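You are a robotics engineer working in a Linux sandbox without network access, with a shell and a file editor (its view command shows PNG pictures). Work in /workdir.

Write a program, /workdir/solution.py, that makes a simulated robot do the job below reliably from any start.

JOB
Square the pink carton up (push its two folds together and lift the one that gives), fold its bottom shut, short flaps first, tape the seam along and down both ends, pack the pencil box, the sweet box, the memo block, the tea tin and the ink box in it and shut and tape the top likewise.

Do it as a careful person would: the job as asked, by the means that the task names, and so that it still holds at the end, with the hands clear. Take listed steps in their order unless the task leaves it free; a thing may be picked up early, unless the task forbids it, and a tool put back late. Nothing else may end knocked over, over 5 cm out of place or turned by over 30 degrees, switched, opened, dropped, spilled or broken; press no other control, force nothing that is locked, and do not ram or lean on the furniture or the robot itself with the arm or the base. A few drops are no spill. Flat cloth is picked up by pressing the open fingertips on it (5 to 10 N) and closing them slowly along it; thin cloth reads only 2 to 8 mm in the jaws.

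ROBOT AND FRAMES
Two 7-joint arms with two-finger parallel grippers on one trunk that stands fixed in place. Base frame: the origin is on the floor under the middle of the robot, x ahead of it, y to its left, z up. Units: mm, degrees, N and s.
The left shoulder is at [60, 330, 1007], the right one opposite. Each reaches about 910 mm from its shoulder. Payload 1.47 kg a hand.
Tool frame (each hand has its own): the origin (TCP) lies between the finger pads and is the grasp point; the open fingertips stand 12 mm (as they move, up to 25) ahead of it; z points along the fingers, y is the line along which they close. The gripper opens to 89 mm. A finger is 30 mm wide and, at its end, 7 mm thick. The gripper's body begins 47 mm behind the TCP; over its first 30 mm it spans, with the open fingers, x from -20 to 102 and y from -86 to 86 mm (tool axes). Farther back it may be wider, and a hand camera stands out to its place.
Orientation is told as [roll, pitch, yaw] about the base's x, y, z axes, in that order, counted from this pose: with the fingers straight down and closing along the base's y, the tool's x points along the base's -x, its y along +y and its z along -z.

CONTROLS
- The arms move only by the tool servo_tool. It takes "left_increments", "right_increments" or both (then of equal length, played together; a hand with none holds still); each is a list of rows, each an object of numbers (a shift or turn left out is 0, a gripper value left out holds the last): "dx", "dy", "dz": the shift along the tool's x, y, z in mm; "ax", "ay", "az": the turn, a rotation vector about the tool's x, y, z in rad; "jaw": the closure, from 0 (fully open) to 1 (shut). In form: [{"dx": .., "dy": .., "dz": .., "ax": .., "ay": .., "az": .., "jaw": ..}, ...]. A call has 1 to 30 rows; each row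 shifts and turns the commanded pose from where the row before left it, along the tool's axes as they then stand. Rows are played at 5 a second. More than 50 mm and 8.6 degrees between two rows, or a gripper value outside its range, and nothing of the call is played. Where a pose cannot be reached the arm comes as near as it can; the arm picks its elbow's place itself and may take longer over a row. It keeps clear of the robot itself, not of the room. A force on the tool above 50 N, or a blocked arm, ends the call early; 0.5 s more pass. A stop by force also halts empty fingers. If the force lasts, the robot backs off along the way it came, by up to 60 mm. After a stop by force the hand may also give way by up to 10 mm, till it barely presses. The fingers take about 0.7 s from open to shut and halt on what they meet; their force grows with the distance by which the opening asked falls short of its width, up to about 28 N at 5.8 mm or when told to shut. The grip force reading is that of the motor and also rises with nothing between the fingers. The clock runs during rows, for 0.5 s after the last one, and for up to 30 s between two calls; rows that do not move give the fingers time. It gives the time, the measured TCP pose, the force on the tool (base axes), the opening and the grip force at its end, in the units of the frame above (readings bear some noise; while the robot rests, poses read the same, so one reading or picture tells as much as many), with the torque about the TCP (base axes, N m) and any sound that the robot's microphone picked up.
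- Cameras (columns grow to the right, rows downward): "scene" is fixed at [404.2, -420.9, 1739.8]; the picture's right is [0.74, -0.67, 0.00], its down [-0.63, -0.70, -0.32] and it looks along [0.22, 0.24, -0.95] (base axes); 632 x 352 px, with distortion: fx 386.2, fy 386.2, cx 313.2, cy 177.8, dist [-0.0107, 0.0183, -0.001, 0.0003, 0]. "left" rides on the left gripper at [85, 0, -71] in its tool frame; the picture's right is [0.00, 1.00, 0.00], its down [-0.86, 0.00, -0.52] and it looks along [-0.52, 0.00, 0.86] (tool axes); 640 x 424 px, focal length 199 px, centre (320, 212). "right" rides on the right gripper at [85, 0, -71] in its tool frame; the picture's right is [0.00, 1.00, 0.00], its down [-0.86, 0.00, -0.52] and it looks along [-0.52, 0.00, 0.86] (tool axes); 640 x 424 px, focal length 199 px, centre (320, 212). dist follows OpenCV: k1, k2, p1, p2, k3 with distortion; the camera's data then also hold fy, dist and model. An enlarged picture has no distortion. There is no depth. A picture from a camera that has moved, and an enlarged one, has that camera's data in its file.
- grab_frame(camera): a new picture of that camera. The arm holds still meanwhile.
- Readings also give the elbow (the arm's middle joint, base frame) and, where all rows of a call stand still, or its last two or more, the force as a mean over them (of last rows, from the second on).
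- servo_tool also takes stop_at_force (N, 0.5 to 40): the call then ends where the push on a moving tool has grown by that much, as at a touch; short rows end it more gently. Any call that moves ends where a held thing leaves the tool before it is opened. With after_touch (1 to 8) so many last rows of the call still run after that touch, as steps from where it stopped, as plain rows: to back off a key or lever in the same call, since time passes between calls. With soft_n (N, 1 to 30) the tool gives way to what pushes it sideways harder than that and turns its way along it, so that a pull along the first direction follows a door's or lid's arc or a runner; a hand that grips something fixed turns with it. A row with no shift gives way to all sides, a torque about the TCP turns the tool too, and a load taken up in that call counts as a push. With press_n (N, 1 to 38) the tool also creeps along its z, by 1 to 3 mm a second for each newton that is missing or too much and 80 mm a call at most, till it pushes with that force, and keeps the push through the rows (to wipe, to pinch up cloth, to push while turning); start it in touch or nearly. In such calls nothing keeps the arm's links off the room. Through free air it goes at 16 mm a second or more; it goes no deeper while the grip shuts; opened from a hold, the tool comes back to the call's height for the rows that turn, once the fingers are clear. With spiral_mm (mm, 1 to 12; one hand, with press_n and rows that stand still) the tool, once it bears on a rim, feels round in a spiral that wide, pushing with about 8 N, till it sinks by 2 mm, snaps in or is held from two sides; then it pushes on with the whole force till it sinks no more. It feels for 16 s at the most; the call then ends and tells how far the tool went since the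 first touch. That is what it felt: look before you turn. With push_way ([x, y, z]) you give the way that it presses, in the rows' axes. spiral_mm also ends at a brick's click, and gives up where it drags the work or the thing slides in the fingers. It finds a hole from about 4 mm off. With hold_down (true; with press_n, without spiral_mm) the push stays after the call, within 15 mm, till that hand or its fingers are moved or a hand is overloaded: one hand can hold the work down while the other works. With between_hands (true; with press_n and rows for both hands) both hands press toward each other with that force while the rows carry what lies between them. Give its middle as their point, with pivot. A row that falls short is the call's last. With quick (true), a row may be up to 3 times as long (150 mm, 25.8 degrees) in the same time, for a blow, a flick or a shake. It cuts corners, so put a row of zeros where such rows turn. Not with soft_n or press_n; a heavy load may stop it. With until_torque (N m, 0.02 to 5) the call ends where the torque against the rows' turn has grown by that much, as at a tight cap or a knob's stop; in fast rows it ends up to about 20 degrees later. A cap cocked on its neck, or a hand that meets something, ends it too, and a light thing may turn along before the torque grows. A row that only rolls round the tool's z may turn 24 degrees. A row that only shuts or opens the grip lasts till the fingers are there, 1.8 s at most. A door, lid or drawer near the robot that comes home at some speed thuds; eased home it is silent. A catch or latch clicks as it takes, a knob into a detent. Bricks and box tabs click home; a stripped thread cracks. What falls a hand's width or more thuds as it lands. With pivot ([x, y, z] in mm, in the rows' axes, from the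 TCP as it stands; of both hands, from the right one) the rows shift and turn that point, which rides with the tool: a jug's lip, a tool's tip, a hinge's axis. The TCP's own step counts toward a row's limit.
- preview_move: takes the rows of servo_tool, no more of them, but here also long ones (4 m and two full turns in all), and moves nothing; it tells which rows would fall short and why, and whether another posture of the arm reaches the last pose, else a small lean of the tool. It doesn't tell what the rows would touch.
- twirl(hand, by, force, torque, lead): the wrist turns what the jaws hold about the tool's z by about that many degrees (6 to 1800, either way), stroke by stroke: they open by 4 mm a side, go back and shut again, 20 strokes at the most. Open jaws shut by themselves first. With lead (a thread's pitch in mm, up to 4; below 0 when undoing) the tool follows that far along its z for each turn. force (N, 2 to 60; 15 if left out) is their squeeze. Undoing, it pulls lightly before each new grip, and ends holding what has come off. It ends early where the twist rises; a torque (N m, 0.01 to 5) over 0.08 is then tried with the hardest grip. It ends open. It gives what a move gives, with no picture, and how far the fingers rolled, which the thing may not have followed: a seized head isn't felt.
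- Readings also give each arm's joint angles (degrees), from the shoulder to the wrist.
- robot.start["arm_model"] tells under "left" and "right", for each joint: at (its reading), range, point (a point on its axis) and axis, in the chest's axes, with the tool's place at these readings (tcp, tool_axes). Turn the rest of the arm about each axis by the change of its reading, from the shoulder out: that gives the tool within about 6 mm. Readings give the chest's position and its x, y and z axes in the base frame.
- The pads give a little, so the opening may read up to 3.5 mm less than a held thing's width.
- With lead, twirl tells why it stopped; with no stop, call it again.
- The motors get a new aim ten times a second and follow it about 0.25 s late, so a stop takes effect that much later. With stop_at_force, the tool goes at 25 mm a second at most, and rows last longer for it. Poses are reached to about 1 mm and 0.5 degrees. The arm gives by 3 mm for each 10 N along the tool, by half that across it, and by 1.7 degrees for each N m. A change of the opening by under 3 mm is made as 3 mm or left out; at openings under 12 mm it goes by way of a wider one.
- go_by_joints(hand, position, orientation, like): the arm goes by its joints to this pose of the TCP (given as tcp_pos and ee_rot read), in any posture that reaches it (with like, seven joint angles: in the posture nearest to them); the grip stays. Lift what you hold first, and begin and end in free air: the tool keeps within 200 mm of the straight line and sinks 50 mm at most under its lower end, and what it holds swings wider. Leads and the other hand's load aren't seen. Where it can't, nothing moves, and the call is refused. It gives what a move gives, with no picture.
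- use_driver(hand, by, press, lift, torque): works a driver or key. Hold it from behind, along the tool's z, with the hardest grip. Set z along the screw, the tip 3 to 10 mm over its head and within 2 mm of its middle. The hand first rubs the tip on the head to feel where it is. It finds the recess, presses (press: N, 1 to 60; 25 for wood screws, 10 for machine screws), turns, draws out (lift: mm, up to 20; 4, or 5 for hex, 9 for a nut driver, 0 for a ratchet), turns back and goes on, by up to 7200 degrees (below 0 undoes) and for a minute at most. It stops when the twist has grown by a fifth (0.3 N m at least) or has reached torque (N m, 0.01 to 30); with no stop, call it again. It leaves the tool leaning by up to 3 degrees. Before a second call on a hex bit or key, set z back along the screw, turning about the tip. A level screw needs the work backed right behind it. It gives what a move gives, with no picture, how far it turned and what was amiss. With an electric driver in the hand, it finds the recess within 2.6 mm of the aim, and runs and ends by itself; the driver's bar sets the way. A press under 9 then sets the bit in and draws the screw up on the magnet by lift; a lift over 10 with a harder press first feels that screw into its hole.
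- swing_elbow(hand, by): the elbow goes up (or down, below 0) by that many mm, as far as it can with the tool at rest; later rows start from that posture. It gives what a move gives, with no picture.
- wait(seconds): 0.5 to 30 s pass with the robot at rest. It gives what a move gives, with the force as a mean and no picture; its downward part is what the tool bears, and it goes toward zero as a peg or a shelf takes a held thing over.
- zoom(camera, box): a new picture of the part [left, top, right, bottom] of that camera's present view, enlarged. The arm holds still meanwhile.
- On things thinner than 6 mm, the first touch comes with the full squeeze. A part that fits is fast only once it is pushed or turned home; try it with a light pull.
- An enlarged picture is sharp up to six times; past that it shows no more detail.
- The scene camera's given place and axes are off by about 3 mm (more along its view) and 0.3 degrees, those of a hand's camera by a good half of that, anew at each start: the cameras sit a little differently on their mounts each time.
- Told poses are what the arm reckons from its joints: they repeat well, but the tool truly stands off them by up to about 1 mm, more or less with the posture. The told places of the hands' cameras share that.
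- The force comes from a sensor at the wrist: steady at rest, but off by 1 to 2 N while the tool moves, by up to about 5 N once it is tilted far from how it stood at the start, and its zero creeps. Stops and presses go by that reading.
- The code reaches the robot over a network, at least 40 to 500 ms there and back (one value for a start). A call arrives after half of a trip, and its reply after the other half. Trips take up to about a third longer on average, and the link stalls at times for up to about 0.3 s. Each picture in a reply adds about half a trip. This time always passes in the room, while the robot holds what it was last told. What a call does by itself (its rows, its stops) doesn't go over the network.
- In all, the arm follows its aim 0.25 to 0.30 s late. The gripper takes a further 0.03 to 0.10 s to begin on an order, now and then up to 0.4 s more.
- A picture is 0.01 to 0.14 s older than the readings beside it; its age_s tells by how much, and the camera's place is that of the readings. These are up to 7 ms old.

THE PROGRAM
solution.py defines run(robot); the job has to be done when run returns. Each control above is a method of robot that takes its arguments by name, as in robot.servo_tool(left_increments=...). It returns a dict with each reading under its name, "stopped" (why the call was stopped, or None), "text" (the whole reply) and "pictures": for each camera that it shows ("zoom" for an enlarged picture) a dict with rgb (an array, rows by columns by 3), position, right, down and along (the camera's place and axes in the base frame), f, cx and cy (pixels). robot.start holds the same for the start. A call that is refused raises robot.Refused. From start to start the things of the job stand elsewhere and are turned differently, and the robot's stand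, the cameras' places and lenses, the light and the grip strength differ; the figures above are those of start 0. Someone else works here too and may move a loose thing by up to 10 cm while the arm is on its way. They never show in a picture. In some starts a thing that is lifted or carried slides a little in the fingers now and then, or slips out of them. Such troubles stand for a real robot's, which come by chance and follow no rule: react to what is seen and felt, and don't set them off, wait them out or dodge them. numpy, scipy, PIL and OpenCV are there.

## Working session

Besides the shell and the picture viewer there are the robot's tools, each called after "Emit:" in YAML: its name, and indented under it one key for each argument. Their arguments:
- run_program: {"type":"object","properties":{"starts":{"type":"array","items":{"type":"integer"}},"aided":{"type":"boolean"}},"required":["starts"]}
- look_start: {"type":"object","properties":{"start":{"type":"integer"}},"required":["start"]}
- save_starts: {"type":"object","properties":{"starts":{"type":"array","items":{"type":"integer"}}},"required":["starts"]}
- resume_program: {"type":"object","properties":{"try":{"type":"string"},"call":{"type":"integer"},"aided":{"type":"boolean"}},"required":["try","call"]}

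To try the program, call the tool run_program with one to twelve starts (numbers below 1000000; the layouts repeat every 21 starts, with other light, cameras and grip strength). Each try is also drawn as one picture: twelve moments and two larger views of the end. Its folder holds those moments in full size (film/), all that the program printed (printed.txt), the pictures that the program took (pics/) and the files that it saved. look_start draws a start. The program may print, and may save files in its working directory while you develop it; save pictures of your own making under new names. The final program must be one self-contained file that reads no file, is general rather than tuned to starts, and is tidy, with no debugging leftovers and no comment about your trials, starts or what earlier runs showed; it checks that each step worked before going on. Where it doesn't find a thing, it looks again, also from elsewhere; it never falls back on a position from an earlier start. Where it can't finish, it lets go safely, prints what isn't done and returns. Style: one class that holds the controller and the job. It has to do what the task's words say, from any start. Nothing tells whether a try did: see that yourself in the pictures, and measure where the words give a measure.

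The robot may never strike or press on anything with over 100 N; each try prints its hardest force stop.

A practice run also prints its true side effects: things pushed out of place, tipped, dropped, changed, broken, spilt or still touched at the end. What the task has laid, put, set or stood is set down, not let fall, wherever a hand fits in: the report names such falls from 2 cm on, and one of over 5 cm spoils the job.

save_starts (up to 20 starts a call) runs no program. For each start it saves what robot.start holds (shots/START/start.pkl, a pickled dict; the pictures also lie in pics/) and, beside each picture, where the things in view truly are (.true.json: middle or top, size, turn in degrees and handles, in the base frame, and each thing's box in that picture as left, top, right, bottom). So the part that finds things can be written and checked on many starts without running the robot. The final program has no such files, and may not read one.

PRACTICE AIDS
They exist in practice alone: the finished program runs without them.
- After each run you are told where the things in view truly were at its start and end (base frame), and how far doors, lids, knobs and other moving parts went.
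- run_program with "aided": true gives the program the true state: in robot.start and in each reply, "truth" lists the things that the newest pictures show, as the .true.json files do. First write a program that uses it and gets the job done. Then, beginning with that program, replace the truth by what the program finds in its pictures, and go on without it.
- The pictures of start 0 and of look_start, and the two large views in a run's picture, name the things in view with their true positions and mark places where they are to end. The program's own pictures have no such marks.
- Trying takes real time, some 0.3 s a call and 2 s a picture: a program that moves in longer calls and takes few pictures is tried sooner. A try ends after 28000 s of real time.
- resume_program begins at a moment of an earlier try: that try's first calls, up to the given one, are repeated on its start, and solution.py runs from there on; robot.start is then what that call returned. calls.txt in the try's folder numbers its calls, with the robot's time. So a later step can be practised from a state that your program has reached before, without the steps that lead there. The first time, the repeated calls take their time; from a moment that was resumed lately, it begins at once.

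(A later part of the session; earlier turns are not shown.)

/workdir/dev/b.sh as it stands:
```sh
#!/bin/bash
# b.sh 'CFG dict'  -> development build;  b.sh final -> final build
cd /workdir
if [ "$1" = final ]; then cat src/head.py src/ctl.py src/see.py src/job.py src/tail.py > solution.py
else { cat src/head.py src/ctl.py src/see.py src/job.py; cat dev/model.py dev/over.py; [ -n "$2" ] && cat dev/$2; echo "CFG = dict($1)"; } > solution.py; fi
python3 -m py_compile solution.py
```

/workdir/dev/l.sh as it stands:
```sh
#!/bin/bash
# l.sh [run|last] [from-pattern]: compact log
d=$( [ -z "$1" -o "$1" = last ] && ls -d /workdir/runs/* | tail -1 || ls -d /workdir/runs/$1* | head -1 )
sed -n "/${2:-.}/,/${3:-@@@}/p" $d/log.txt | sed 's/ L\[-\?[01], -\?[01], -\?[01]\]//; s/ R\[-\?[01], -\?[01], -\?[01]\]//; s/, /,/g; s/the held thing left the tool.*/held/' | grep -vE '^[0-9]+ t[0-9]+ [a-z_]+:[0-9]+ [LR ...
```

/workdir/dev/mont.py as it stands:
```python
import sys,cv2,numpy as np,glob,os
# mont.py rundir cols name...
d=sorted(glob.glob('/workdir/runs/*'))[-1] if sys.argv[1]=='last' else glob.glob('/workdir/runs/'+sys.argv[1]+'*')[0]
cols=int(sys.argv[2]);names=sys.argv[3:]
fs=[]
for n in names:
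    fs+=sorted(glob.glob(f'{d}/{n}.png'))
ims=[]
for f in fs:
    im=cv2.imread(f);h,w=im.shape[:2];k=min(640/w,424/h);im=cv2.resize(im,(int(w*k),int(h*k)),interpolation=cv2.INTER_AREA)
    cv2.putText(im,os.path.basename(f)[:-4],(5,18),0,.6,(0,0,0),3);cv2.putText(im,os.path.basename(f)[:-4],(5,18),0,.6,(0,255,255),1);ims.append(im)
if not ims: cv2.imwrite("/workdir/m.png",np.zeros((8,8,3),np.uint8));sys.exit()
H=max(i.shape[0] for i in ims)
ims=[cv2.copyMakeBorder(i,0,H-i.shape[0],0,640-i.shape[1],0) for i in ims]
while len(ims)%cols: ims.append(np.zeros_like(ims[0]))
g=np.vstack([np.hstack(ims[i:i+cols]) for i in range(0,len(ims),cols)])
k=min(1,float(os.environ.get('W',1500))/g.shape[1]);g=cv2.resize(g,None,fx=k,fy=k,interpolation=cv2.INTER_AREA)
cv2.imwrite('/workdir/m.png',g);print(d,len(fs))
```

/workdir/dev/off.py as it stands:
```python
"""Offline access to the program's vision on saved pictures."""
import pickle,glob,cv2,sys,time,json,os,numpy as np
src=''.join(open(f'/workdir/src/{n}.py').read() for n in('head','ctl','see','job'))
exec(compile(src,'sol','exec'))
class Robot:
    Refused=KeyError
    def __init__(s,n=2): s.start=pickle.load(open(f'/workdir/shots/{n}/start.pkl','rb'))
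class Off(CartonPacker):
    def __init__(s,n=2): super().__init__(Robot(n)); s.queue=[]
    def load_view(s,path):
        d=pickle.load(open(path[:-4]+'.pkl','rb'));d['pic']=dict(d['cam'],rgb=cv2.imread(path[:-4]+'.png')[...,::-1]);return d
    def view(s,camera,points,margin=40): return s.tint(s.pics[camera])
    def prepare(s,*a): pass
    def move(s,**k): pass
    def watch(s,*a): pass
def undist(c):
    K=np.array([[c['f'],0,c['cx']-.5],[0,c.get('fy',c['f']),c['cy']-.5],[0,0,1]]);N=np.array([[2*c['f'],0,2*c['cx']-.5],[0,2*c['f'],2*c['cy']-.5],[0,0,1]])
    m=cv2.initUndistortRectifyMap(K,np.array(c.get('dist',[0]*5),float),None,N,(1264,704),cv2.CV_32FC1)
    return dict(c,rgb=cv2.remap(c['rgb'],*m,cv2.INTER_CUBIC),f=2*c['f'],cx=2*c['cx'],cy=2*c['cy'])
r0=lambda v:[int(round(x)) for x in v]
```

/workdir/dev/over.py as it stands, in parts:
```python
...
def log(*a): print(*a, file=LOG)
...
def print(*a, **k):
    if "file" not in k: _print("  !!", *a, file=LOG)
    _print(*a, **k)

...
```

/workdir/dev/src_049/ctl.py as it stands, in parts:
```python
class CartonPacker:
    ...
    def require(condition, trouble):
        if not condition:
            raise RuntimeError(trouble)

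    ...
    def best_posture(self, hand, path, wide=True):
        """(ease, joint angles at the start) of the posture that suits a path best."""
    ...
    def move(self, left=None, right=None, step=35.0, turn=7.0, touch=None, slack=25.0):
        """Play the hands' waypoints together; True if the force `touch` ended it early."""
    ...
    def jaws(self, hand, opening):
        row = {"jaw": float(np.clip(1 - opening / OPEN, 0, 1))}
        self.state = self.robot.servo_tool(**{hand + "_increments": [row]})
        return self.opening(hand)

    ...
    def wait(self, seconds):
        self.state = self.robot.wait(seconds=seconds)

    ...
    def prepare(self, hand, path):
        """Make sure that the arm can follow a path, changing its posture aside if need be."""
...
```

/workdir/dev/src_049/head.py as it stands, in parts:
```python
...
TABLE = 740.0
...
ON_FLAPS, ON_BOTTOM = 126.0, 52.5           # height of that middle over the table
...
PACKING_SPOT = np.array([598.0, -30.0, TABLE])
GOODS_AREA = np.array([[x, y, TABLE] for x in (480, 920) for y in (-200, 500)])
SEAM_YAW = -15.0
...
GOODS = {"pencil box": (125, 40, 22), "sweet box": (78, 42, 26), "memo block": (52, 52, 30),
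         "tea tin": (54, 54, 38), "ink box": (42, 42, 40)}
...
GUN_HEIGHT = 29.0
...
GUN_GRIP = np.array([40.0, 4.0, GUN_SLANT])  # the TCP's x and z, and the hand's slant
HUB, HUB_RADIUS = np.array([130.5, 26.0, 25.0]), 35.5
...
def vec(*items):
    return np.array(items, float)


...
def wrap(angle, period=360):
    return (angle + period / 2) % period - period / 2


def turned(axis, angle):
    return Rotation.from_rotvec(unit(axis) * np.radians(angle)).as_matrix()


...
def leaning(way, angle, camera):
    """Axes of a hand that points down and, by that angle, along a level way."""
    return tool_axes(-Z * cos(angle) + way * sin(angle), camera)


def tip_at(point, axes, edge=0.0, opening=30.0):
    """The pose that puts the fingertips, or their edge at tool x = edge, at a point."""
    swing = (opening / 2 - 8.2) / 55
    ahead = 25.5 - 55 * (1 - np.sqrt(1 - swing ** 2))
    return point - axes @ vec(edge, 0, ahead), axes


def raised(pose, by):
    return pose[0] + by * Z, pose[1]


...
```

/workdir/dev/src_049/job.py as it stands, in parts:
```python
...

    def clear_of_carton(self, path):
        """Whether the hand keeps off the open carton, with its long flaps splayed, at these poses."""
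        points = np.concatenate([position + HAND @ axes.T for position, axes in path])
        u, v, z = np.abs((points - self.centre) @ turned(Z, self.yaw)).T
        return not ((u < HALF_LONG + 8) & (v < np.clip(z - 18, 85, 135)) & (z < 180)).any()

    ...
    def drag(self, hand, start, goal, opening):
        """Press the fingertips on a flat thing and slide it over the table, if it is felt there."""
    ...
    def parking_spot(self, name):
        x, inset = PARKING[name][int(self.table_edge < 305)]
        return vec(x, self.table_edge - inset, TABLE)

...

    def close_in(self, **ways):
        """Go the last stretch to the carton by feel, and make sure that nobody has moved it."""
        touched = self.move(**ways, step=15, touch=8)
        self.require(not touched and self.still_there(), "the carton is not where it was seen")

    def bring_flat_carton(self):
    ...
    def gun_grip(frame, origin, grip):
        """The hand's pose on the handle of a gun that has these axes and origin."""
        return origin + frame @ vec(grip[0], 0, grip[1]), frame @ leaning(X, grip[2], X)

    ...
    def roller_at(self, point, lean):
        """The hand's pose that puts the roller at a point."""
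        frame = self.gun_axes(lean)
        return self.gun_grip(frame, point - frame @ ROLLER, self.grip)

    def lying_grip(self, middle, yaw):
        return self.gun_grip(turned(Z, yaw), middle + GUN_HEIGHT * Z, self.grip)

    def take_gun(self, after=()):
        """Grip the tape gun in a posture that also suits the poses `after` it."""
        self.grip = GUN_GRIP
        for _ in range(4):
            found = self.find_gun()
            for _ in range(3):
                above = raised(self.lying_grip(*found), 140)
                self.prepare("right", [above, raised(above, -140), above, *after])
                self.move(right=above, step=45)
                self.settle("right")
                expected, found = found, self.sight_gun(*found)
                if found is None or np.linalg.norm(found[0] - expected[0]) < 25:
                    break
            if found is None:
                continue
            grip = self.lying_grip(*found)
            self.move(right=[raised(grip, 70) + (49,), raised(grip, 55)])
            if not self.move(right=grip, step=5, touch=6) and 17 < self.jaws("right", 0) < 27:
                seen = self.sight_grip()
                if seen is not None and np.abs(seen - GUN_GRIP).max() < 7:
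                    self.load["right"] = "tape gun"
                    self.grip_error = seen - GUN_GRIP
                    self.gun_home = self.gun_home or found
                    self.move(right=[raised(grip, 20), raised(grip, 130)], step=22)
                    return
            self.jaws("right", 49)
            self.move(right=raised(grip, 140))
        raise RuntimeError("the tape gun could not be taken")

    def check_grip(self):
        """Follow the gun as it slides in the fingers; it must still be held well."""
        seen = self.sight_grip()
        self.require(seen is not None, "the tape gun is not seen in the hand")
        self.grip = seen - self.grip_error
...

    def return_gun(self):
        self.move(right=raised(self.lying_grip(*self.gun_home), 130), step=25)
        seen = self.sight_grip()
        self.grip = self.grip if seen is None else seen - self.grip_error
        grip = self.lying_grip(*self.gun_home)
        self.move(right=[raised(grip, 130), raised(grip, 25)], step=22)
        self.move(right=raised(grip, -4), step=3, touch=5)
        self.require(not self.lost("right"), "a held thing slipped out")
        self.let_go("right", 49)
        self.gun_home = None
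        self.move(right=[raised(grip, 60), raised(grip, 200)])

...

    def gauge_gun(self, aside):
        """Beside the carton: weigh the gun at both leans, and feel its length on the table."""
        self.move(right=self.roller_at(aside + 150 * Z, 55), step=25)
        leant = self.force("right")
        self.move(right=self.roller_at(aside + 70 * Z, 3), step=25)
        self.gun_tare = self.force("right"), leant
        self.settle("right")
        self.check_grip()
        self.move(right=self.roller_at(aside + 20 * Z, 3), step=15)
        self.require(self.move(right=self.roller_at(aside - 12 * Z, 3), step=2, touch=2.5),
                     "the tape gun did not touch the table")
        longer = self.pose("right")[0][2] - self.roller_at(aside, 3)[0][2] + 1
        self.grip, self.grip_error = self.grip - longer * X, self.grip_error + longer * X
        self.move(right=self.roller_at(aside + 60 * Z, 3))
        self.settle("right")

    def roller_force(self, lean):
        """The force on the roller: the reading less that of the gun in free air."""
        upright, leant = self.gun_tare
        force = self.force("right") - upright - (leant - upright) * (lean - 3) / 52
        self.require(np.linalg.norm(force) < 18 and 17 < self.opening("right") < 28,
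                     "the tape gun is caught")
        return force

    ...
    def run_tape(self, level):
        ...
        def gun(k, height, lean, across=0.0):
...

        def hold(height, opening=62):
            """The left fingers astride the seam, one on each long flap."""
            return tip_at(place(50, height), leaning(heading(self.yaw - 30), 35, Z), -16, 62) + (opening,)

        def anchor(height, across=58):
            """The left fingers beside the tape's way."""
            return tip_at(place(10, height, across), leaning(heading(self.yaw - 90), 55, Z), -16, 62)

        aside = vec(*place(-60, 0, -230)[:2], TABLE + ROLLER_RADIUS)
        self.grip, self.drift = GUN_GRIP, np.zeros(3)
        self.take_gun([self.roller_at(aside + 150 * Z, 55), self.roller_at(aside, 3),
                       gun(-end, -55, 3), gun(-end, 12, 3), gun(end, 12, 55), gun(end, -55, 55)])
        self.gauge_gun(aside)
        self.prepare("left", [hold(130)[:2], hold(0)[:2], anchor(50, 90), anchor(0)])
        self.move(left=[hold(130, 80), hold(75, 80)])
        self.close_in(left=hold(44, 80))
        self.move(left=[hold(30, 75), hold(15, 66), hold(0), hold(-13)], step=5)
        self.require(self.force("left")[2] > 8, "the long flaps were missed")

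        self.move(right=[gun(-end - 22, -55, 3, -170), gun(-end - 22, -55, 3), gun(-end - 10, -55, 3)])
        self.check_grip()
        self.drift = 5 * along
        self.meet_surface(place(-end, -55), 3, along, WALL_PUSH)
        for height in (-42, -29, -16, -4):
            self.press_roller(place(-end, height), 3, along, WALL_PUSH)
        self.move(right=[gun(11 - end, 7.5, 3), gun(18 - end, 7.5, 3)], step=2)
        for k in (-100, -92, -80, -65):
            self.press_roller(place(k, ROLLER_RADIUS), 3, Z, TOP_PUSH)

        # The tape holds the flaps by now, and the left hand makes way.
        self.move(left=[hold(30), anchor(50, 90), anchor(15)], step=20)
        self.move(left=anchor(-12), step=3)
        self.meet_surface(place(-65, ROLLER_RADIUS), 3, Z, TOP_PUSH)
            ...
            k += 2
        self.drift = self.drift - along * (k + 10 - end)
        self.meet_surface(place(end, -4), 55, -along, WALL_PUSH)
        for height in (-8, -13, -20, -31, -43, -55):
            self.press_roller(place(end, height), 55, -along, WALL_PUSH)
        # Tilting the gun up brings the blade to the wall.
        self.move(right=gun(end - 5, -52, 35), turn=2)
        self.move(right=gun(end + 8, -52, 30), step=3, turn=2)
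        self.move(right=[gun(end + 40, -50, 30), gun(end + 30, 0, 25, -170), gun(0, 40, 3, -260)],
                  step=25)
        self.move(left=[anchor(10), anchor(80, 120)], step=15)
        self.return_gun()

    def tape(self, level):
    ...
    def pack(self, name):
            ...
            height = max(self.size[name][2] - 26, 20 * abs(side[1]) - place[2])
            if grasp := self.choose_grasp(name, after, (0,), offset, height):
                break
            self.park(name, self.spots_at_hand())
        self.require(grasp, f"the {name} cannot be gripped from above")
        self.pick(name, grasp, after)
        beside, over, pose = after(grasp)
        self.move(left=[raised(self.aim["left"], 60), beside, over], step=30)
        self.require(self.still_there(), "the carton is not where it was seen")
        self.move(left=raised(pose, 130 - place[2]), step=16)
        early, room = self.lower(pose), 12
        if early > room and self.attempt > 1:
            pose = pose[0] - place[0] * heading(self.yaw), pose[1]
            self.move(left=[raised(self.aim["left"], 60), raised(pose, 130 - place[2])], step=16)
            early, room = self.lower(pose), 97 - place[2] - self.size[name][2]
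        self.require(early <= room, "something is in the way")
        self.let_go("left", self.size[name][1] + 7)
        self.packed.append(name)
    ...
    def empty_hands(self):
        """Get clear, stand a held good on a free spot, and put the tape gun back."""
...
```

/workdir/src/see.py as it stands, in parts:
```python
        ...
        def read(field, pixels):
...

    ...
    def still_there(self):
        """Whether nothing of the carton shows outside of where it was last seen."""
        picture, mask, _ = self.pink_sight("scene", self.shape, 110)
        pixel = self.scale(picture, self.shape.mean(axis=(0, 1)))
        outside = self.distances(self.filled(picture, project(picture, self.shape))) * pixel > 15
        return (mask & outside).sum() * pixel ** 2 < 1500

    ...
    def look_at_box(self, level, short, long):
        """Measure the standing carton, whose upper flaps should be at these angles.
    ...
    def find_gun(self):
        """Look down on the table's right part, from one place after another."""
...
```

View /workdir/m.png

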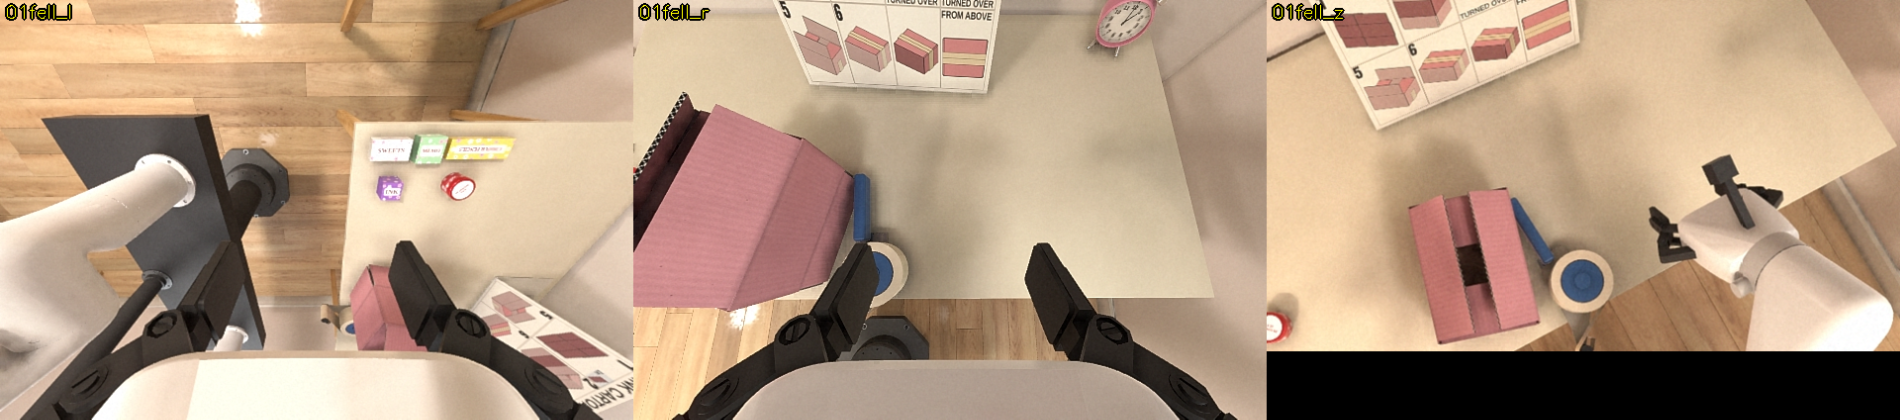

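```bash
cd /workdir && python3 - <<'EOF'
import glob,re
for d in sorted(glob.glob('runs/04[3-9]*')):
    out=[];L=open(d+'/log.txt').read().split('\n')
    for i,l in enumerate(L):
        if 'sight_gun_r' in l: out.append('|')
        m=re.search(r'sight_grip_r (\[.*?\]|None) true handle (\[.*?\]) centre (\[.*?\])',l)
        if m: out.append(m.group(3).replace(' ',''))
        if re.search(r'gauge_gun:\d+ R',l) and 'gauge_gun' not in L[i-1] and 'sight_grip' not in L[i-1]:
            f=[re.search(r'R\[(.*?)\]',x) for x in (l,L[i+1])]
            if all(f): out.append('t'+str([int(a)-int(b) for a,b in zip(f[0].group(1).split(','),f[1].group(1).split(','))]).replace(' ',''))
    if out: print(d[5:],' '.join(out))
EOF
grep -n "longer\|gauge" dev/over.py | head
```

```text
043_start0 | [0,0,0] t[0,1,0] [0,-1,0] [0,-1,0] [0,0,0]
043_start12 | [2,-1,0] t[0,0,1] [1,-1,-1] | [1,0,-2] t[0,0,-1] [2,0,-2] [2,0,-1] [1,-1,-3] | [2,-1,0] t[1,0,0] [1,0,1] | [2,-1,1] t[1,0,0] [1,0,0] [1,0,0] [1,0,0]
043_start13 | [0,2,-1] t[0,0,0] [0,1,-1] | [-1,2,1] t[0,0,0] [6,-2,0] [5,-2,0] [6,2,-2]
043_start15 | [1,1,0] t[1,1,0] [3,-1,-1] [4,-1,-1] [4,1,0]
043_start7 | [0,-1,-1] t[0,1,0] [0,-1,0] [0,-1,1] [0,-1,-1]
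045_start0 | [1,0,-1] t[0,1,0] [1,0,0] [1,-1,0] | [0,0,-1] [0,0,-1]
045_start12 | [1,-1,0] t[0,0,-1] [0,0,0] [1,0,0] [1,0,-1] | [0,-1,-1] t[1,0,0] [0,0,0] [-1,0,0] [-1,0,0] | [0,-1,-1] t[0,0,0] [0,0,0] [0,0,-1] [0,0,-1]
045_start13 | [-1,2,-1] t[0,0,0] [0,-2,-1] [0,-1,-1] [-1,2,-2] | [0,1,0] t[0,0,0] [2,-2,-2] [27,-2,-1] [27,2,-8] | [0,1,0] t[1,0,0] [1,-2,-1] [1,-2,-1] [1,1,-1]
045_start16 | [1,0,0] t[-1,0,-1] [1,0,0] [0,0,-1] [0,0,0] | [0,0,0] t[0,0,-1] [0,-1,0] [0,-1,-1] [1,0,0]
045_start20 | [0,-1,0] t[0,0,1] [0,0,0] [0,1,0] [-2,0,-2]
048_start20 | [0,-1,1] t[1,0,0] [4,-1,-4] [4,0,-3] [4,0,-4]
048_start22 | [0,-1,-2] t[0,0,0] [0,-1,-1] [1,-1,-2] [0,-3,-4]
048_start26 | [1,0,-1] t[0,-1,0] [1,-1,-24] [0,-1,-25] | [0,0,-1] t[1,-1,-1] [0,-1,-1] [-2,0,-2] [0,1,-3]
048_start38 | [0,0,1] t[0,0,0] [0,0,0] [0,0,1] [0,1,0]
048_start47 | [0,-1,0] t[1,0,0] [4,0,-11] [4,0,-15] | [0,-1,-1] t[0,-1,0] [0,-1,-2] [0,0,-2] [0,-1,-2]
049_start0 | [-1,0,-1] t[0,2,-1] [1,-1,-2] [0,0,-1] [-1,0,-1]
049_start20 | [2,0,0] | [0,-1,1] [1,0,1] | [0,-1,0] t[1,0,1] [0,0,0] [0,0,0] [1,0,-3] | [0,0,-1] t[0,0,1] [-1,-1,-21] [-1,0,-21] | [-1,0,-1] t[1,0,1] [7,-1,-2]
049_start22 | [1,0,0] t[0,-1,0] [4,-1,-6] [4,0,-6] [3,0,-7]
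049_start38 | [2,0,-1] t[0,0,0] [7,-1,-2] [7,-1,-1] [8,-2,-3] | [1,0,-1] t[0,-1,1] [1,0,0] [0,0,-1] [2,0,-1]
049_start47 | [-1,0,-1] t[0,0,0] [-2,-1,-3] [-1,0,-1] [-1,0,-1] | [-1,0,0] t[0,0,0] [-1,0,0] [0,-1,-2] [6,0,-5]
```

```bash
cd /workdir && python3 - <<'EOF'
p='src/job.py';s=open(p).read()
a=s.index("    def gauge_gun(self, aside):");b=s.index("    def roller_force(self, lean):")
s=s[:a]+'''    def tilt_offset(self, point):
        """By how much the empty right hand's force reading changes between the gun's two leans."""
        poses, forces = [self.roller_at(point, lean) for lean in (3, 55)], []
        self.prepare("right", poses)
        for pose in poses:
            self.move(right=pose, step=45)
            forces.append(self.force("right"))
        return forces[1] - forces[0]

'''+s[b:]
s=s.replace('''        upright, leant = self.gun_tare
        force = self.force("right") - upright - (leant - upright) * (lean - 3) / 52
''','''        upright, offset = self.gun_tare
        force = self.force("right") - upright - offset * (lean - 3) / 52
''')
a=s.index("        aside = vec(*place(-60, 0, -230)");b=s.index("        self.drift = 5 * along")
s=s[:a]+'''        self.grip, self.drift = GUN_GRIP, np.zeros(3)
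        offset = self.tilt_offset(place(-60, 40, -260))
        self.prepare("left", [hold(130)[:2], hold(0)[:2], anchor(50, 90), anchor(0)])
        self.move(left=[hold(130, 80), hold(75, 80)])
        self.close_in(left=hold(44, 80))
        self.move(left=[hold(30, 75), hold(15, 66), hold(0), hold(-13)], step=5)
        self.require(self.force("left")[2] > 8, "the long flaps were missed")

        self.take_gun([gun(-60, -40, 3, -260), gun(-end, -55, 3), gun(-end, 12, 3),
                       gun(end, 12, 55), gun(end, -55, 55)])
        self.move(left=hold(-13), right=gun(-60, -40, 3, -260))
        self.check_grip()
        self.move(right=[gun(-end - 22, -55, 3, -170), gun(-end - 22, -55, 3), gun(-end - 10, -55, 3)])
        self.check_grip()
        self.gun_tare = self.force("right"), offset
'''+s[b:]
s=s.replace('''        self.move(right=[gun(end + 40, -50, 30), gun(end + 30, 0, 25, -170), gun(0, 40, 3, -260)],
                  step=25)
        self.move(left=[anchor(10), anchor(80, 120)], step=15)
        self.return_gun()
''','''        self.move(right=[gun(end + 40, -50, 30), gun(end + 30, 0, 25, -170), gun(0, 0, 3, -260)])
        self.return_gun()
        self.move(left=[anchor(10), anchor(80, 120)], step=15)
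''')
s=s.replace('''        self.move(right=raised(self.lying_grip(*self.gun_home), 130), step=25)
''','''        self.move(right=raised(self.lying_grip(*self.gun_home), 130))
''')
s=s.replace('''        for _ in range(4):
            found = self.find_gun()
            for _ in range(3):
''','''        for _ in range(9):
            found = self.find_gun()
            if self.gun_home and self.slide_gun(*found):
                continue
            for _ in range(3):
''')
s=s.replace('''    def take_gun(self, after=()):
''','''    def slide_gun(self, middle, yaw):
        """Slide a fallen gun by its roll to free room, and turn it there; False if it lies well."""
        hub = middle + turned(Z, yaw) @ HUB + GUN_HEIGHT * Z
        shift, askew = (GUN_SPOT - hub) * (1, 1, 0), wrap(self.gun_home[1] - yaw)
        near = np.linalg.norm(shift) < 70
        if abs(askew) < 25 and (near or np.linalg.norm(middle - self.gun_home[0]) < 110):
            return False
        twist = turned(Z, np.clip(askew, -70, 70) * near)
        for tilt, way in product((0, 25, 45), map(heading, range(0, 360, 30))):
            axes = leaning(way, tilt, way)
            start, goal = (tip_at(point, turn @ axes, -16 * (tilt > 0), 80)
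                           for point, turn in ((hub, np.eye(3)), (hub + shift, twist)))
            path = [raised(start, 100), start, goal]
            if self.clear_of_carton(path, 0) and self.best_posture("right", path, wide=False)[0] > 10:
                self.drag("right", start, goal, 80)
                return True
        raise RuntimeError("the tape gun is out of reach")

    def take_gun(self, after=()):
''')
s=s.replace('''    def clear_of_carton(self, path):
        """Whether the hand keeps off the open carton, with its long flaps splayed, at these poses."""
''','''    def clear_of_carton(self, path, splay=50):
        """Whether the hand keeps off the carton, whose flaps stand out so far, at these poses."""
''').replace("(v < np.clip(z - 18, 85, 135))","(v < np.clip(z - 18, 85, 85 + splay))")
open(p,'w').write(s)
p='src/head.py';s=open(p).read()
s=s.replace('''GOODS_AREA =''','''GUN_SPOT = np.array([630.0, -440.0, TABLE])
GOODS_AREA =''');open(p,'w').write(s)
p='src/see.py';s=open(p).read()
s=s.replace('''        """Whether nothing of the carton shows outside of where it was last seen."""
''','''        """Whether nothing of the carton shows outside of where it was last seen."""
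''');open(p,'w').write(s)
p='src/job.py';s=open(p).read()
s=s.replace('''        self.require(not touched and self.still_there(), "the carton is not where it was seen")
''','''        self.require(not touched, "a hand met the carton too early")
        self.confirm_carton()
''').replace('''        self.require(self.still_there(), "the carton is not where it was seen")
''','''        self.confirm_carton()
''').replace('''    def close_in(self, **ways):
''','''    def confirm_carton(self):
        """A last glance from above; fresh measurements overrule it if it objects time and again."""
        self.require(self.attempt > 3 or self.still_there(), "the carton is not where it was seen")

    def close_in(self, **ways):
''')
open(p,'w').write(s)
EOF
cat > dev/s3.py <<'EOF'

def drop(d):
    d.table_edge = 448; d.angle = 90; d.centre, d.yaw = vec(633, -49, TABLE), -17
    d.goods = {name: (d.parking_spot(name), 0.0) for name in GOODS}
    d.gun_home = vec(647, -492, TABLE), -19.0
    d.jaws("right", 60); d.wait(2)
    d.empty_hands()
    d.look_at_box(ON_FLAPS, 90, 53)
EOF
dev/b.sh '**{"from":7}, to=7, call=212, setup=drop' s3.py; grep -n "to\b.*CFG\|CFG.*from" dev/over.py
```

```text
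129:        if not CFG.get("from", 0) <= i <= CFG.get("to", 99): return True
```

Emit:
resume_program:
  try: "049_start38"
  call: 212
  aided: true

```text
start 38: the program ran to its end; ended at 622 s after 72 calls; force stops 0; side effects: none; picture: runs/051_start38/film.png
truly, at the start (base frame, mm): pink carton middle [654.0, -162.0, 742.0], turned -93.0 degrees; pencil box middle [747.0, 117.0, 751.0], turned -172.0 degrees; pink carton inside top [610.0, -160.0, 818.0], turned -93.0 degrees; sweet box middle [617.0, 95.0, 753.0], turned 87.0 degrees; memo block middle [735.0, 35.0, 755.0], turned 48.0 degrees; tea tin middle [539.0, -7.0, 759.0], turned 4.0 degrees; ink box middle [650.0, 185.0, 760.0], turned 94.0 degrees; pink carton back bottom flap middle [558.0, -307.0, 751.0], turned to 0.0 degrees (shut 90.0, open 0.0); pink carton front bottom flap middle [566.0, -157.0, 742.0], turned to 0.0 degrees (shut 90.0, open 0.0); pink carton left bottom flap middle [571.0, -128.0, 748.0], turned to 0.0 degrees (shut 90.0, open 0.0); pink carton back wall middle [647.0, -311.0, 751.0], turned to 178.0 degrees (shut 90.0, open 0.0); pink carton left wall middle [656.0, -132.0, 748.0], turned to 2.0 degrees (shut 90.0, open 0.0)
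truly, at the end (base frame, mm): pencil box middle [730.0, 404.0, 751.0], turned -180.0 degrees; pink carton inside top [631.0, -42.0, 911.0], turned -15.0 degrees; sweet box middle [550.0, 403.0, 753.0], turned 0.0 degrees; memo block middle [627.0, 403.0, 755.0], turned 0.0 degrees; tea tin middle [715.0, 321.0, 759.0], turned 47.0 degrees; ink box middle [563.0, 319.0, 760.0], turned 0.0 degrees; blue tape gun middle [638.0, -416.0, 769.0], turned -106.0 degrees; pink carton back bottom flap middle [648.0, 3.0, 942.0], turned to 49.8 degrees (shut 90.0, open 0.0); pink carton left bottom flap middle [567.0, -25.0, 911.0], turned to 93.4 degrees (shut 90.0, open 0.0); pink carton front top flap middle [612.0, -116.0, 778.0], turned to 0.7 degrees (shut 90.0, open 0.0); pink carton front bottom flap middle [619.0, -88.0, 941.0], turned to 50.9 degrees (shut 90.0, open 0.0); pink carton back wall middle [655.0, 31.0, 866.0], turned to 91.5 degrees (shut 90.0, open 0.0); pink carton left wall middle [530.0, -15.0, 866.0], turned to 88.5 degrees (shut 90.0, open 0.0); pink carton right bottom flap middle [700.0, -60.0, 914.0], turned to 89.4 degrees (shut 90.0, open 0.0); pink carton right top flap middle [736.0, -70.0, 782.0], turned to -0.0 degrees (shut 90.0, open 0.0); pink carton back top flap middle [655.0, 31.0, 778.0], turned to 0.5 degrees (shut 90.0, open 0.0)
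truly, parts that move: pink carton back bottom flap turns from 90 (shut) to 0 (open) degrees: 0 at the start, 0 to 49.9 on the way, 49.8 at the end; pink carton front bottom flap turns from 90 (shut) to 0 (open) degrees: 0 at the start, 0 to 51 on the way, 50.9 at the end; pink carton left bottom flap turns from 90 (shut) to 0 (open) degrees: 0 at the start, 0 to 93.4 on the way, 93.4 at the end; pink carton back wall turns from 90 (shut) to 0 (open) degrees: 178 at the start, 90.1 to 178 on the way, 91.5 at the end; pink carton left wall turns from 90 (shut) to 0 (open) degrees: 2 at the start, 2 to 89.9 on the way, 88.5 at the end; pink carton right bottom flap turns from 90 (shut) to 0 (open) degrees: 89.4 at the start, 89.4 to 89.4 on the way, 89.4 at the end; pink carton front top flap turns from 90 (shut) to 0 (open) degrees: 0.7 at the start, 0.7 to 0.7 on the way, 0.7 at the end; pink carton left top flap turns from 90 (shut) to 0 (open) degrees: 0 at the start, 0 to 0 on the way, 0 at the end
CRASHED RuntimeError('the tape gun could not be taken')
```

```bash
cd /workdir && W=130 dev/l.sh 051 | head -40; W=1500 python3 dev/mont.py 051 3 'v001*' 'v002*' 'v003*' 'v004*' 'v005*' 'v006*'
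```

```text
  > v001_find_gun_r None None
  > v002_find_gun_s ([669,-165],-174) e[-3,-2]-0.4
232 t482 drag:1079 R w89/81 STOP row 11 (right hand): 
233 t486 drag:1081 R R[-2,2,7] w89/80
  > v003_find_gun_r ([760,-393],-174) e[-1,0]0.1
238 t496 drag:1079 R w89/80 STOP row 11 (right hand): 
239 t502 drag:1081 R R[0,1,5] w89/80
  > v004_find_gun_r ([728,-356],-150) e[0,0]0.2
244 t512 drag:1079 R w89/80 STOP row 11 (right hand): 
245 t517 drag:1081 R R[0,0,5] w89/80
  > v005_find_gun_r ([705,-351],-139) e[0,0]-0.2
250 t528 drag:1079 R w89/80 STOP row 11 (right hand): 
251 t534 drag:1081 R R[0,-1,4] w89/80
  > v006_find_gun_r ([694,-338],-131) e[-1,1]0.2
256 t544 drag:1079 R w89/80 STOP row 11 (right hand): 
257 t550 drag:1081 R R[-1,1,5] w89/80
  > v007_find_gun_r ([687,-338],-127) e[0,1]-0.2
264 t567 drag:1079 R w89/80 STOP row 11 (right hand): 
265 t573 drag:1081 R R[0,0,5] w89/80
  > v008_find_gun_r ([683,-337],-125) e[0,1]-0.0
270 t583 drag:1079 R w89/80 STOP row 11 (right hand): 
271 t589 drag:1081 R R[0,0,4] w89/80
  > v009_find_gun_r ([675,-335],-122) e[0,0]0.4
276 t599 drag:1079 R w89/80 STOP row 10 (right hand): 
277 t604 drag:1081 R R[0,0,5] w89/81
  > v010_find_gun_r ([669,-333],-119) e[0,1]0.3
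282 t615 drag:1079 R w89/80 STOP row 11 (right hand): 
283 t621 drag:1081 R R[-1,-1,4] w89/80
Traceback (most recent call last):
  File "solution.py",line 1942,in run
    if "setup" in CFG: CFG["setup"](d)
  File "solution.py",line 1954,in drop
    d.empty_hands()
  File "solution.py",line 1742,in empty_hands
    self.take_gun()
  File "solution.py",line 1488,in take_gun
    raise RuntimeError("the tape gun could not be taken")
RuntimeError: the tape gun could not be taken
  !! CRASHED RuntimeError('the tape gun could not be taken')
/workdir/runs/051_start38 6
```

View /workdir/m.png

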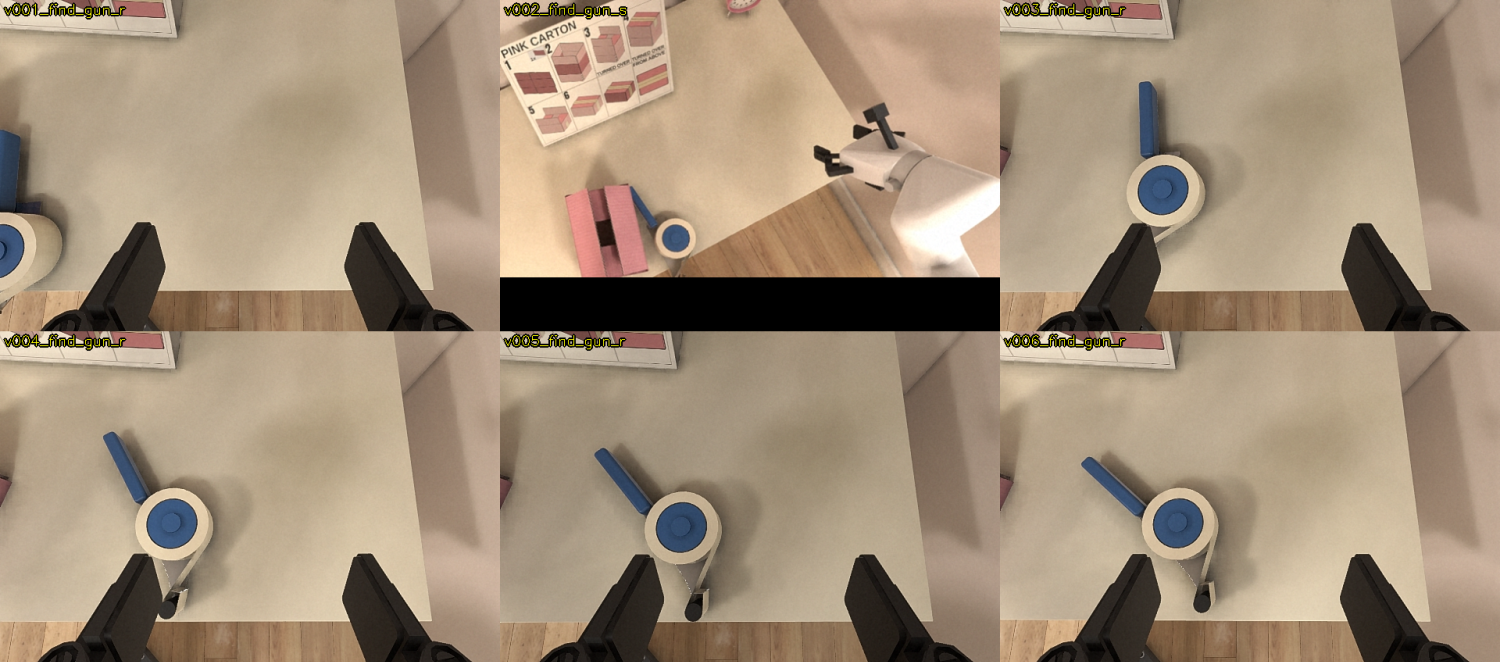

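```bash
cd /workdir && python3 - <<'EOF'
p='src/job.py';s=open(p).read()
a=s.index("    def slide_gun(self, middle, yaw):");b=s.index("    def take_gun(self, after=()):")
s=s[:a]+'''    def slide_gun(self, hub):
        """Slide the tape gun by its roll, whose top is at `hub`, to free room."""
        for tilt, way in product((0, 25, 45), map(heading, range(0, 360, 30))):
            start, goal = (tip_at(point, leaning(way, tilt, way), -16 * (tilt > 0), 80)
                           for point in (hub, vec(*GUN_SPOT[:2], hub[2])))
            path = [raised(start, 100), start, goal]
            if self.clear_of_carton(path, 0) and self.best_posture("right", path, wide=False)[0] > 10:
                return self.drag("right", start, goal, 80)
        raise RuntimeError("the tape gun is out of reach")

    def swing_gun(self, hub, yaw, turn):
        """Turn the lying tape gun about its roll, by its handle."""
        frames = [turned(Z, yaw + share * turn) for share in np.linspace(0, 1, 8)]
        arc = [self.gun_grip(frame, hub - frame @ HUB, (20, 4, 0)) for frame in frames]
        self.prepare("right", [raised(arc[0], 100), *arc])
        self.move(right=[raised(arc[0], 100) + (60,), raised(arc[0], 40)])
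        if not self.move(right=arc[0], step=5, touch=6):
            self.jaws("right", 0)
            self.move(right=arc, step=15, turn=5)
            self.jaws("right", 60)
        self.move(right=raised(self.aim["right"], 100))

    def find_handy_gun(self):
        """Find the tape gun; if it has fallen, first slide it till it lies handy again."""
        for _ in range(6):
            middle, yaw = self.find_gun()
            home, home_yaw = self.gun_home or (middle, yaw)
            hub, askew = middle + turned(Z, yaw) @ HUB + GUN_HEIGHT * Z, wrap(home_yaw - yaw)
            free = np.linalg.norm((hub - GUN_SPOT)[:2]) < 60
            if abs(askew) < 25 and (free or np.linalg.norm(middle - home) < 110):
                return middle, yaw
            if free:
                self.swing_gun(hub, yaw, np.clip(askew, -90, 90))
            else:
                self.slide_gun(hub)
        raise RuntimeError("the tape gun does not lie handy")

'''+s[b:]
s=s.replace('''        for _ in range(9):
            found = self.find_gun()
            if self.gun_home and self.slide_gun(*found):
                continue
''','''        for _ in range(4):
            found = self.find_handy_gun()
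''')
open(p,'w').write(s)
EOF
dev/b.sh '**{"from":7}, to=7, call=212, setup=drop' s3.py
```

```text
(no output)
```

Emit:
resume_program:
  try: "049_start38"
  call: 212
  aided: true

```text
start 38: the program ran to its end; ended at 736 s after 163 calls; force stops 0; side effects: none; picture: runs/052_start38/film.png
truly, at the start (base frame, mm): pink carton middle [654.0, -162.0, 742.0], turned -93.0 degrees; pencil box middle [747.0, 117.0, 751.0], turned -172.0 degrees; pink carton inside top [610.0, -160.0, 818.0], turned -93.0 degrees; sweet box middle [617.0, 95.0, 753.0], turned 87.0 degrees; memo block middle [735.0, 35.0, 755.0], turned 48.0 degrees; tea tin middle [539.0, -7.0, 759.0], turned 4.0 degrees; ink box middle [650.0, 185.0, 760.0], turned 94.0 degrees; pink carton back bottom flap middle [558.0, -307.0, 751.0], turned to 0.0 degrees (shut 90.0, open 0.0); pink carton front bottom flap middle [566.0, -157.0, 742.0], turned to 0.0 degrees (shut 90.0, open 0.0); pink carton left bottom flap middle [571.0, -128.0, 748.0], turned to 0.0 degrees (shut 90.0, open 0.0); pink carton back wall middle [647.0, -311.0, 751.0], turned to 178.0 degrees (shut 90.0, open 0.0); pink carton left wall middle [656.0, -132.0, 748.0], turned to 2.0 degrees (shut 90.0, open 0.0)
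truly, at the end (base frame, mm): pink carton middle [616.0, -120.0, 866.0], turned -16.0 degrees; pencil box middle [730.0, 404.0, 751.0], turned -180.0 degrees; pink carton inside top [637.0, -46.0, 911.0], turned -16.0 degrees; sweet box middle [550.0, 403.0, 753.0], turned 0.0 degrees; memo block middle [627.0, 403.0, 755.0], turned 0.0 degrees; tea tin middle [715.0, 321.0, 759.0], turned 47.0 degrees; ink box middle [563.0, 319.0, 760.0], turned 0.0 degrees; pink carton back bottom flap middle [646.0, -8.0, 917.0], turned to 90.3 degrees (shut 90.0, open 0.0); pink carton front bottom flap middle [626.0, -83.0, 917.0], turned to 90.3 degrees (shut 90.0, open 0.0); pink carton back wall middle [656.0, 29.0, 866.0], turned to 89.4 degrees (shut 90.0, open 0.0); pink carton left bottom flap middle [570.0, -26.0, 911.0], turned to 93.4 degrees (shut 90.0, open 0.0); pink carton right bottom flap middle [702.0, -65.0, 913.0], turned to 90.3 degrees (shut 90.0, open 0.0); pink carton left wall middle [533.0, -16.0, 866.0], turned to 90.6 degrees (shut 90.0, open 0.0); pink carton right wall middle [739.0, -75.0, 866.0], turned to 90.6 degrees (shut 90.0, open 0.0); pink carton back top flap middle [656.0, 28.0, 778.0], turned to 0.5 degrees (shut 90.0, open 0.0); pink carton front top flap middle [616.0, -119.0, 778.0], turned to 0.6 degrees (shut 90.0, open 0.0)
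truly, parts that move: pink carton back bottom flap turns from 90 (shut) to 0 (open) degrees: 0 at the start, 0 to 90.3 on the way, 90.3 at the end; pink carton front bottom flap turns from 90 (shut) to 0 (open) degrees: 0 at the start, 0 to 90.4 on the way, 90.3 at the end; pink carton left bottom flap turns from 90 (shut) to 0 (open) degrees: 0 at the start, 0 to 93.4 on the way, 93.4 at the end; pink carton back wall turns from 90 (shut) to 0 (open) degrees: 178 at the start, 89.4 to 178 on the way, 89.4 at the end; pink carton left wall turns from 90 (shut) to 0 (open) degrees: 2 at the start, 2 to 90.6 on the way, 90.6 at the end; pink carton right bottom flap turns from 90 (shut) to 0 (open) degrees: 89.4 at the start, 89.4 to 90.4 on the way, 90.3 at the end; pink carton front top flap turns from 90 (shut) to 0 (open) degrees: 0.7 at the start, 0.3 to 0.8 on the way, 0.6 at the end; pink carton left top flap turns from 90 (shut) to 0 (open) degrees: 0 at the start, 0 to 0 on the way, 0 at the end
```

```bash
cd /workdir && P=1 W=130 dev/l.sh 052 | grep -v "press_roller:" | head -90; W=1300 python3 dev/mont.py 052 3 '*is_taped*'
```

```text
  > v001_find_gun_r None None
  > v002_find_gun_s ([669,-165],-174) e[-3,-2]-0.4
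232 t482 drag:1079 R w89/87 STOP row 10 (right hand): 
233 t486 drag:1081 R R[-2,1,4] w89/80
  > v003_find_gun_r ([757,-391],-173) e[-1,0]-0.1
  > v004_find_gun_r ([588,-301],-83) e[0,1]-0.4
  > v005_find_gun_r None None
  > v006_find_gun_s ([495,-410],-18) e[-4,-1]0.7
  > v007_sight_gun_r ([497,-407],-19) e[-2,2]0.0
  > v008_sight_grip_r [42.5  3.6 42.3] true handle [1,0,-1] centre [0,0,-1]
264 t548 take_gun:1501 R R[0,0,-4] w89/22
265 t551 return_gun:1515 R R[0,0,-4] w89/22
  > v009_sight_grip_r [42.5  3.5 42.1] true handle [0,0,0] centre [0,0,0]
267 t553 return_gun:1519 R R[-1,0,-4] w89/22
268 t556 return_gun:1520 R R[-1,0,-2] w89/22 STOP row 10 (right hand): 
  > v012_look_at_box_r [631,-43] -16 [90,50,90,51] e[0,-1]-1.3 B[l93 r89 f51 b50] T[l0 r-0 f1 b0]  q0.97
== STAGE 7 tape the bottom after call 277 centre [631,-43] yaw -16
284 t588 run_tape:1586 L L[0,0,13] w61/89
285 t591 find_gun:922 R L[-1,0,13] w61/89
  > v014_find_gun_r ([647,-490],-19) e[-2,2]-0.4
287 t594 take_gun:1486 R L[-2,1,13] w61/89
  > v015_sight_gun_r ([647,-491],-19) e[-2,1]-0.1
289 t596 take_gun:1494 R L[-2,1,13] w61/49
290 t598 take_gun:1495 R L[-2,1,13] w61/49
291 t600 take_gun:1495 R L[-2,1,13] w61/22
  > v016_sight_grip_r [41.6  2.5 42.4] true handle [2,0,-1] centre [1,0,-1]
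293 t602 take_gun:1501 R L[-2,1,14] R[-1,0,-4] w61/22
294 t607 run_tape:1591 LR L[-2,1,14] R[0,0,-4] w61/22
  > v017_sight_grip_r [39.5  5.5 41.6] true handle [2,0,-1] centre [2,0,-1]
296 t611 run_tape:1593 R L[-1,0,13] R[0,0,-4] w61/22
  > v018_sight_grip_r [40.2  5.8 41.6] true handle [2,1,-1] centre [1,0,-1]
     k-120 z864 lean3 f3.6 drift -0.6 0.0 w22.1
     k-120 z864 lean3 f4.9 drift 1.9 0.0 w22.1
     k-120 z864 lean3 f5.9 drift 2.8 0.0 w22.1
     k-120 z876 lean3 f5.6 drift 4.1 0.0 w22.4
     k-120 z890 lean3 f6.5 drift 4.1 0.0 w22.4
     k-120 z902 lean3 f6.2 drift 4.6 0.0 w22.4
     k-120 z914 lean3 f6.2 drift 5.0 0.0 w22.4
305 t623 run_tape:1600 R L[-1,0,13] R[4,-1,1] w61/22 | heard: rip
     k-100 z930 lean3 f7.5 drift 5.0 -0.2 w22.1
     k-92 z930 lean3 f7.5 drift 5.0 -0.5 w22.1
     k-80 z930 lean3 f7.5 drift 5.0 -0.7 w22.1
     k-65 z930 lean3 f7.4 drift 5.0 -1.0 w22.1
310 t630 run_tape:1605 L R[0,0,-3] w63/22 STOP row 3 (left hand): held
311 t633 run_tape:1605 LR R[0,1,4] w63/22
312 t636 run_tape:1606 L L[-3,2,16] R[0,0,4] w63/22
     k-65 z930 lean3 f9.5 drift 5.0 -0.3 w22.1
     k-65 z930 lean3 f8.1 drift 5.0 -0.2 w22.1
     k-50 z930 lean8 f7.7 drift 5.0 -0.3 w22.1
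     k-35 z930 lean13 f7.8 drift 5.0 -0.4 w22.1
     k-21 z930 lean17 f7.4 drift 5.0 -0.8 w22.1
     k-6 z930 lean22 f7.6 drift 5.0 -1.0 w22.1
     k8 z930 lean27 f8.0 drift 5.0 -1.0 w22.1
     k23 z930 lean32 f8.5 drift 5.0 -0.6 w22.1
     k38 z930 lean36 f7.7 drift 5.0 -0.9 w22.1
     k52 z930 lean41 f9.5 drift 5.0 0.5 w22.1
     k67 z930 lean46 f7.7 drift 5.0 0.2 w22.1
     k81 z930 lean50 f9.5 drift 5.0 1.8 w22.1
     k96 z930 lean55 f7.9 drift 5.0 1.6 w22.1
     k96 z930 lean55 f7.7 drift 5.0 1.6 w22.1
     k98 z930 lean55 f7.8 drift 5.0 1.6 w22.1
     k100 z930 lean55 f8.0 drift 5.0 1.6 w22.1
     k102 z930 lean55 f8.5 drift 5.0 1.6 w22.1
     k104 z930 lean55 f5.0 drift 5.0 1.6 w22.1
     k106 z930 lean55 f5.0 drift 5.0 1.6 w22.1
     k108 z930 lean55 f3.5 drift 5.0 1.6 w22.1
     k110 z930 lean55 f0.8 drift 5.0 1.6 w22.1
     k120 z914 lean55 f1.0 drift 2.3 1.6 w22.1
     k120 z914 lean55 f4.6 drift 0.8 1.6 w22.1
     k120 z914 lean55 f5.1 drift -0.3 1.6 w22.1
     k120 z914 lean55 f6.0 drift -0.7 1.6 w22.1
     k120 z910 lean55 f7.4 drift -0.0 1.6 w22.1
     k120 z906 lean55 f5.3 drift -1.0 1.6 w22.1
     k120 z898 lean55 f5.4 drift -1.9 1.6 w22.1
     k120 z888 lean55 f5.9 drift -2.4 1.6 w22.1
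     k120 z876 lean55 f5.7 drift -3.0 1.6 w22.1
     k120 z864 lean55 f6.4 drift -3.1 1.6 w22.4
344 t684 run_tape:1618 R L[1,0,15] R[-6,2,-4] w62/22 | heard: snap
345 t685 run_tape:1619 R L[1,0,15] R[0,0,-4] w62/22
346 t688 run_tape:1620 R L[0,1,16] R[0,0,-4] w62/22
347 t692 return_gun:1515 R L[0,1,16] R[0,0,-4] w62/22
  > v019_sight_grip_r [40.9  5.  41.5] true handle [2,1,-1] centre [1,-1,-1]
349 t695 return_gun:1519 R L[0,0,15] R[-1,0,-3] w62/22
350 t698 return_gun:1520 R L[1,0,2] w61/22 STOP row 10 (right hand): 
351 t698 let_go:1072 R L[2,0,3] w61/49
352 t700 return_gun:1524 R L[2,0,3] w61/49
  > v022_look_at_box_r [635,-46] -15 [90,89,90,90] e[-3,0]0.7 B[l93 r90 f90 b90] T[l0 r-0 f1 b0]  q0.81
  > v023_is_taped_l tape True
  > v024_is_taped_r tape True
  > v025_is_taped_r tape True
/workdir/runs/052_start38 3
```

View /workdir/m.png

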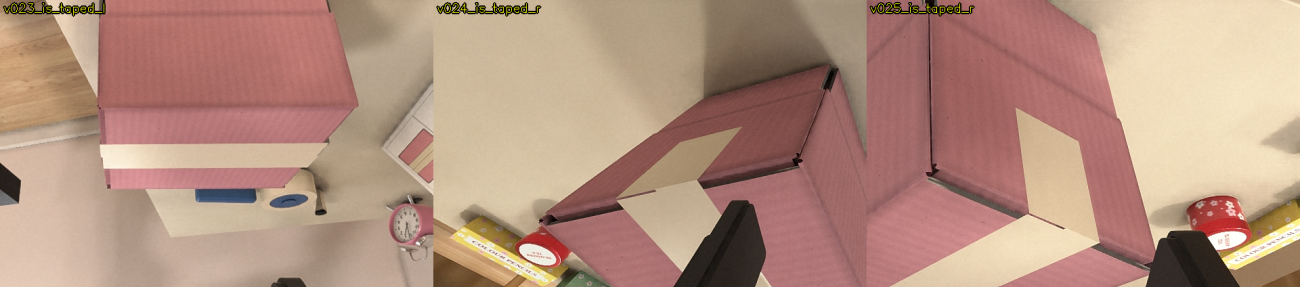

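```bash
cd /workdir
dev/b.sh ''
```

```text
(no output)
```

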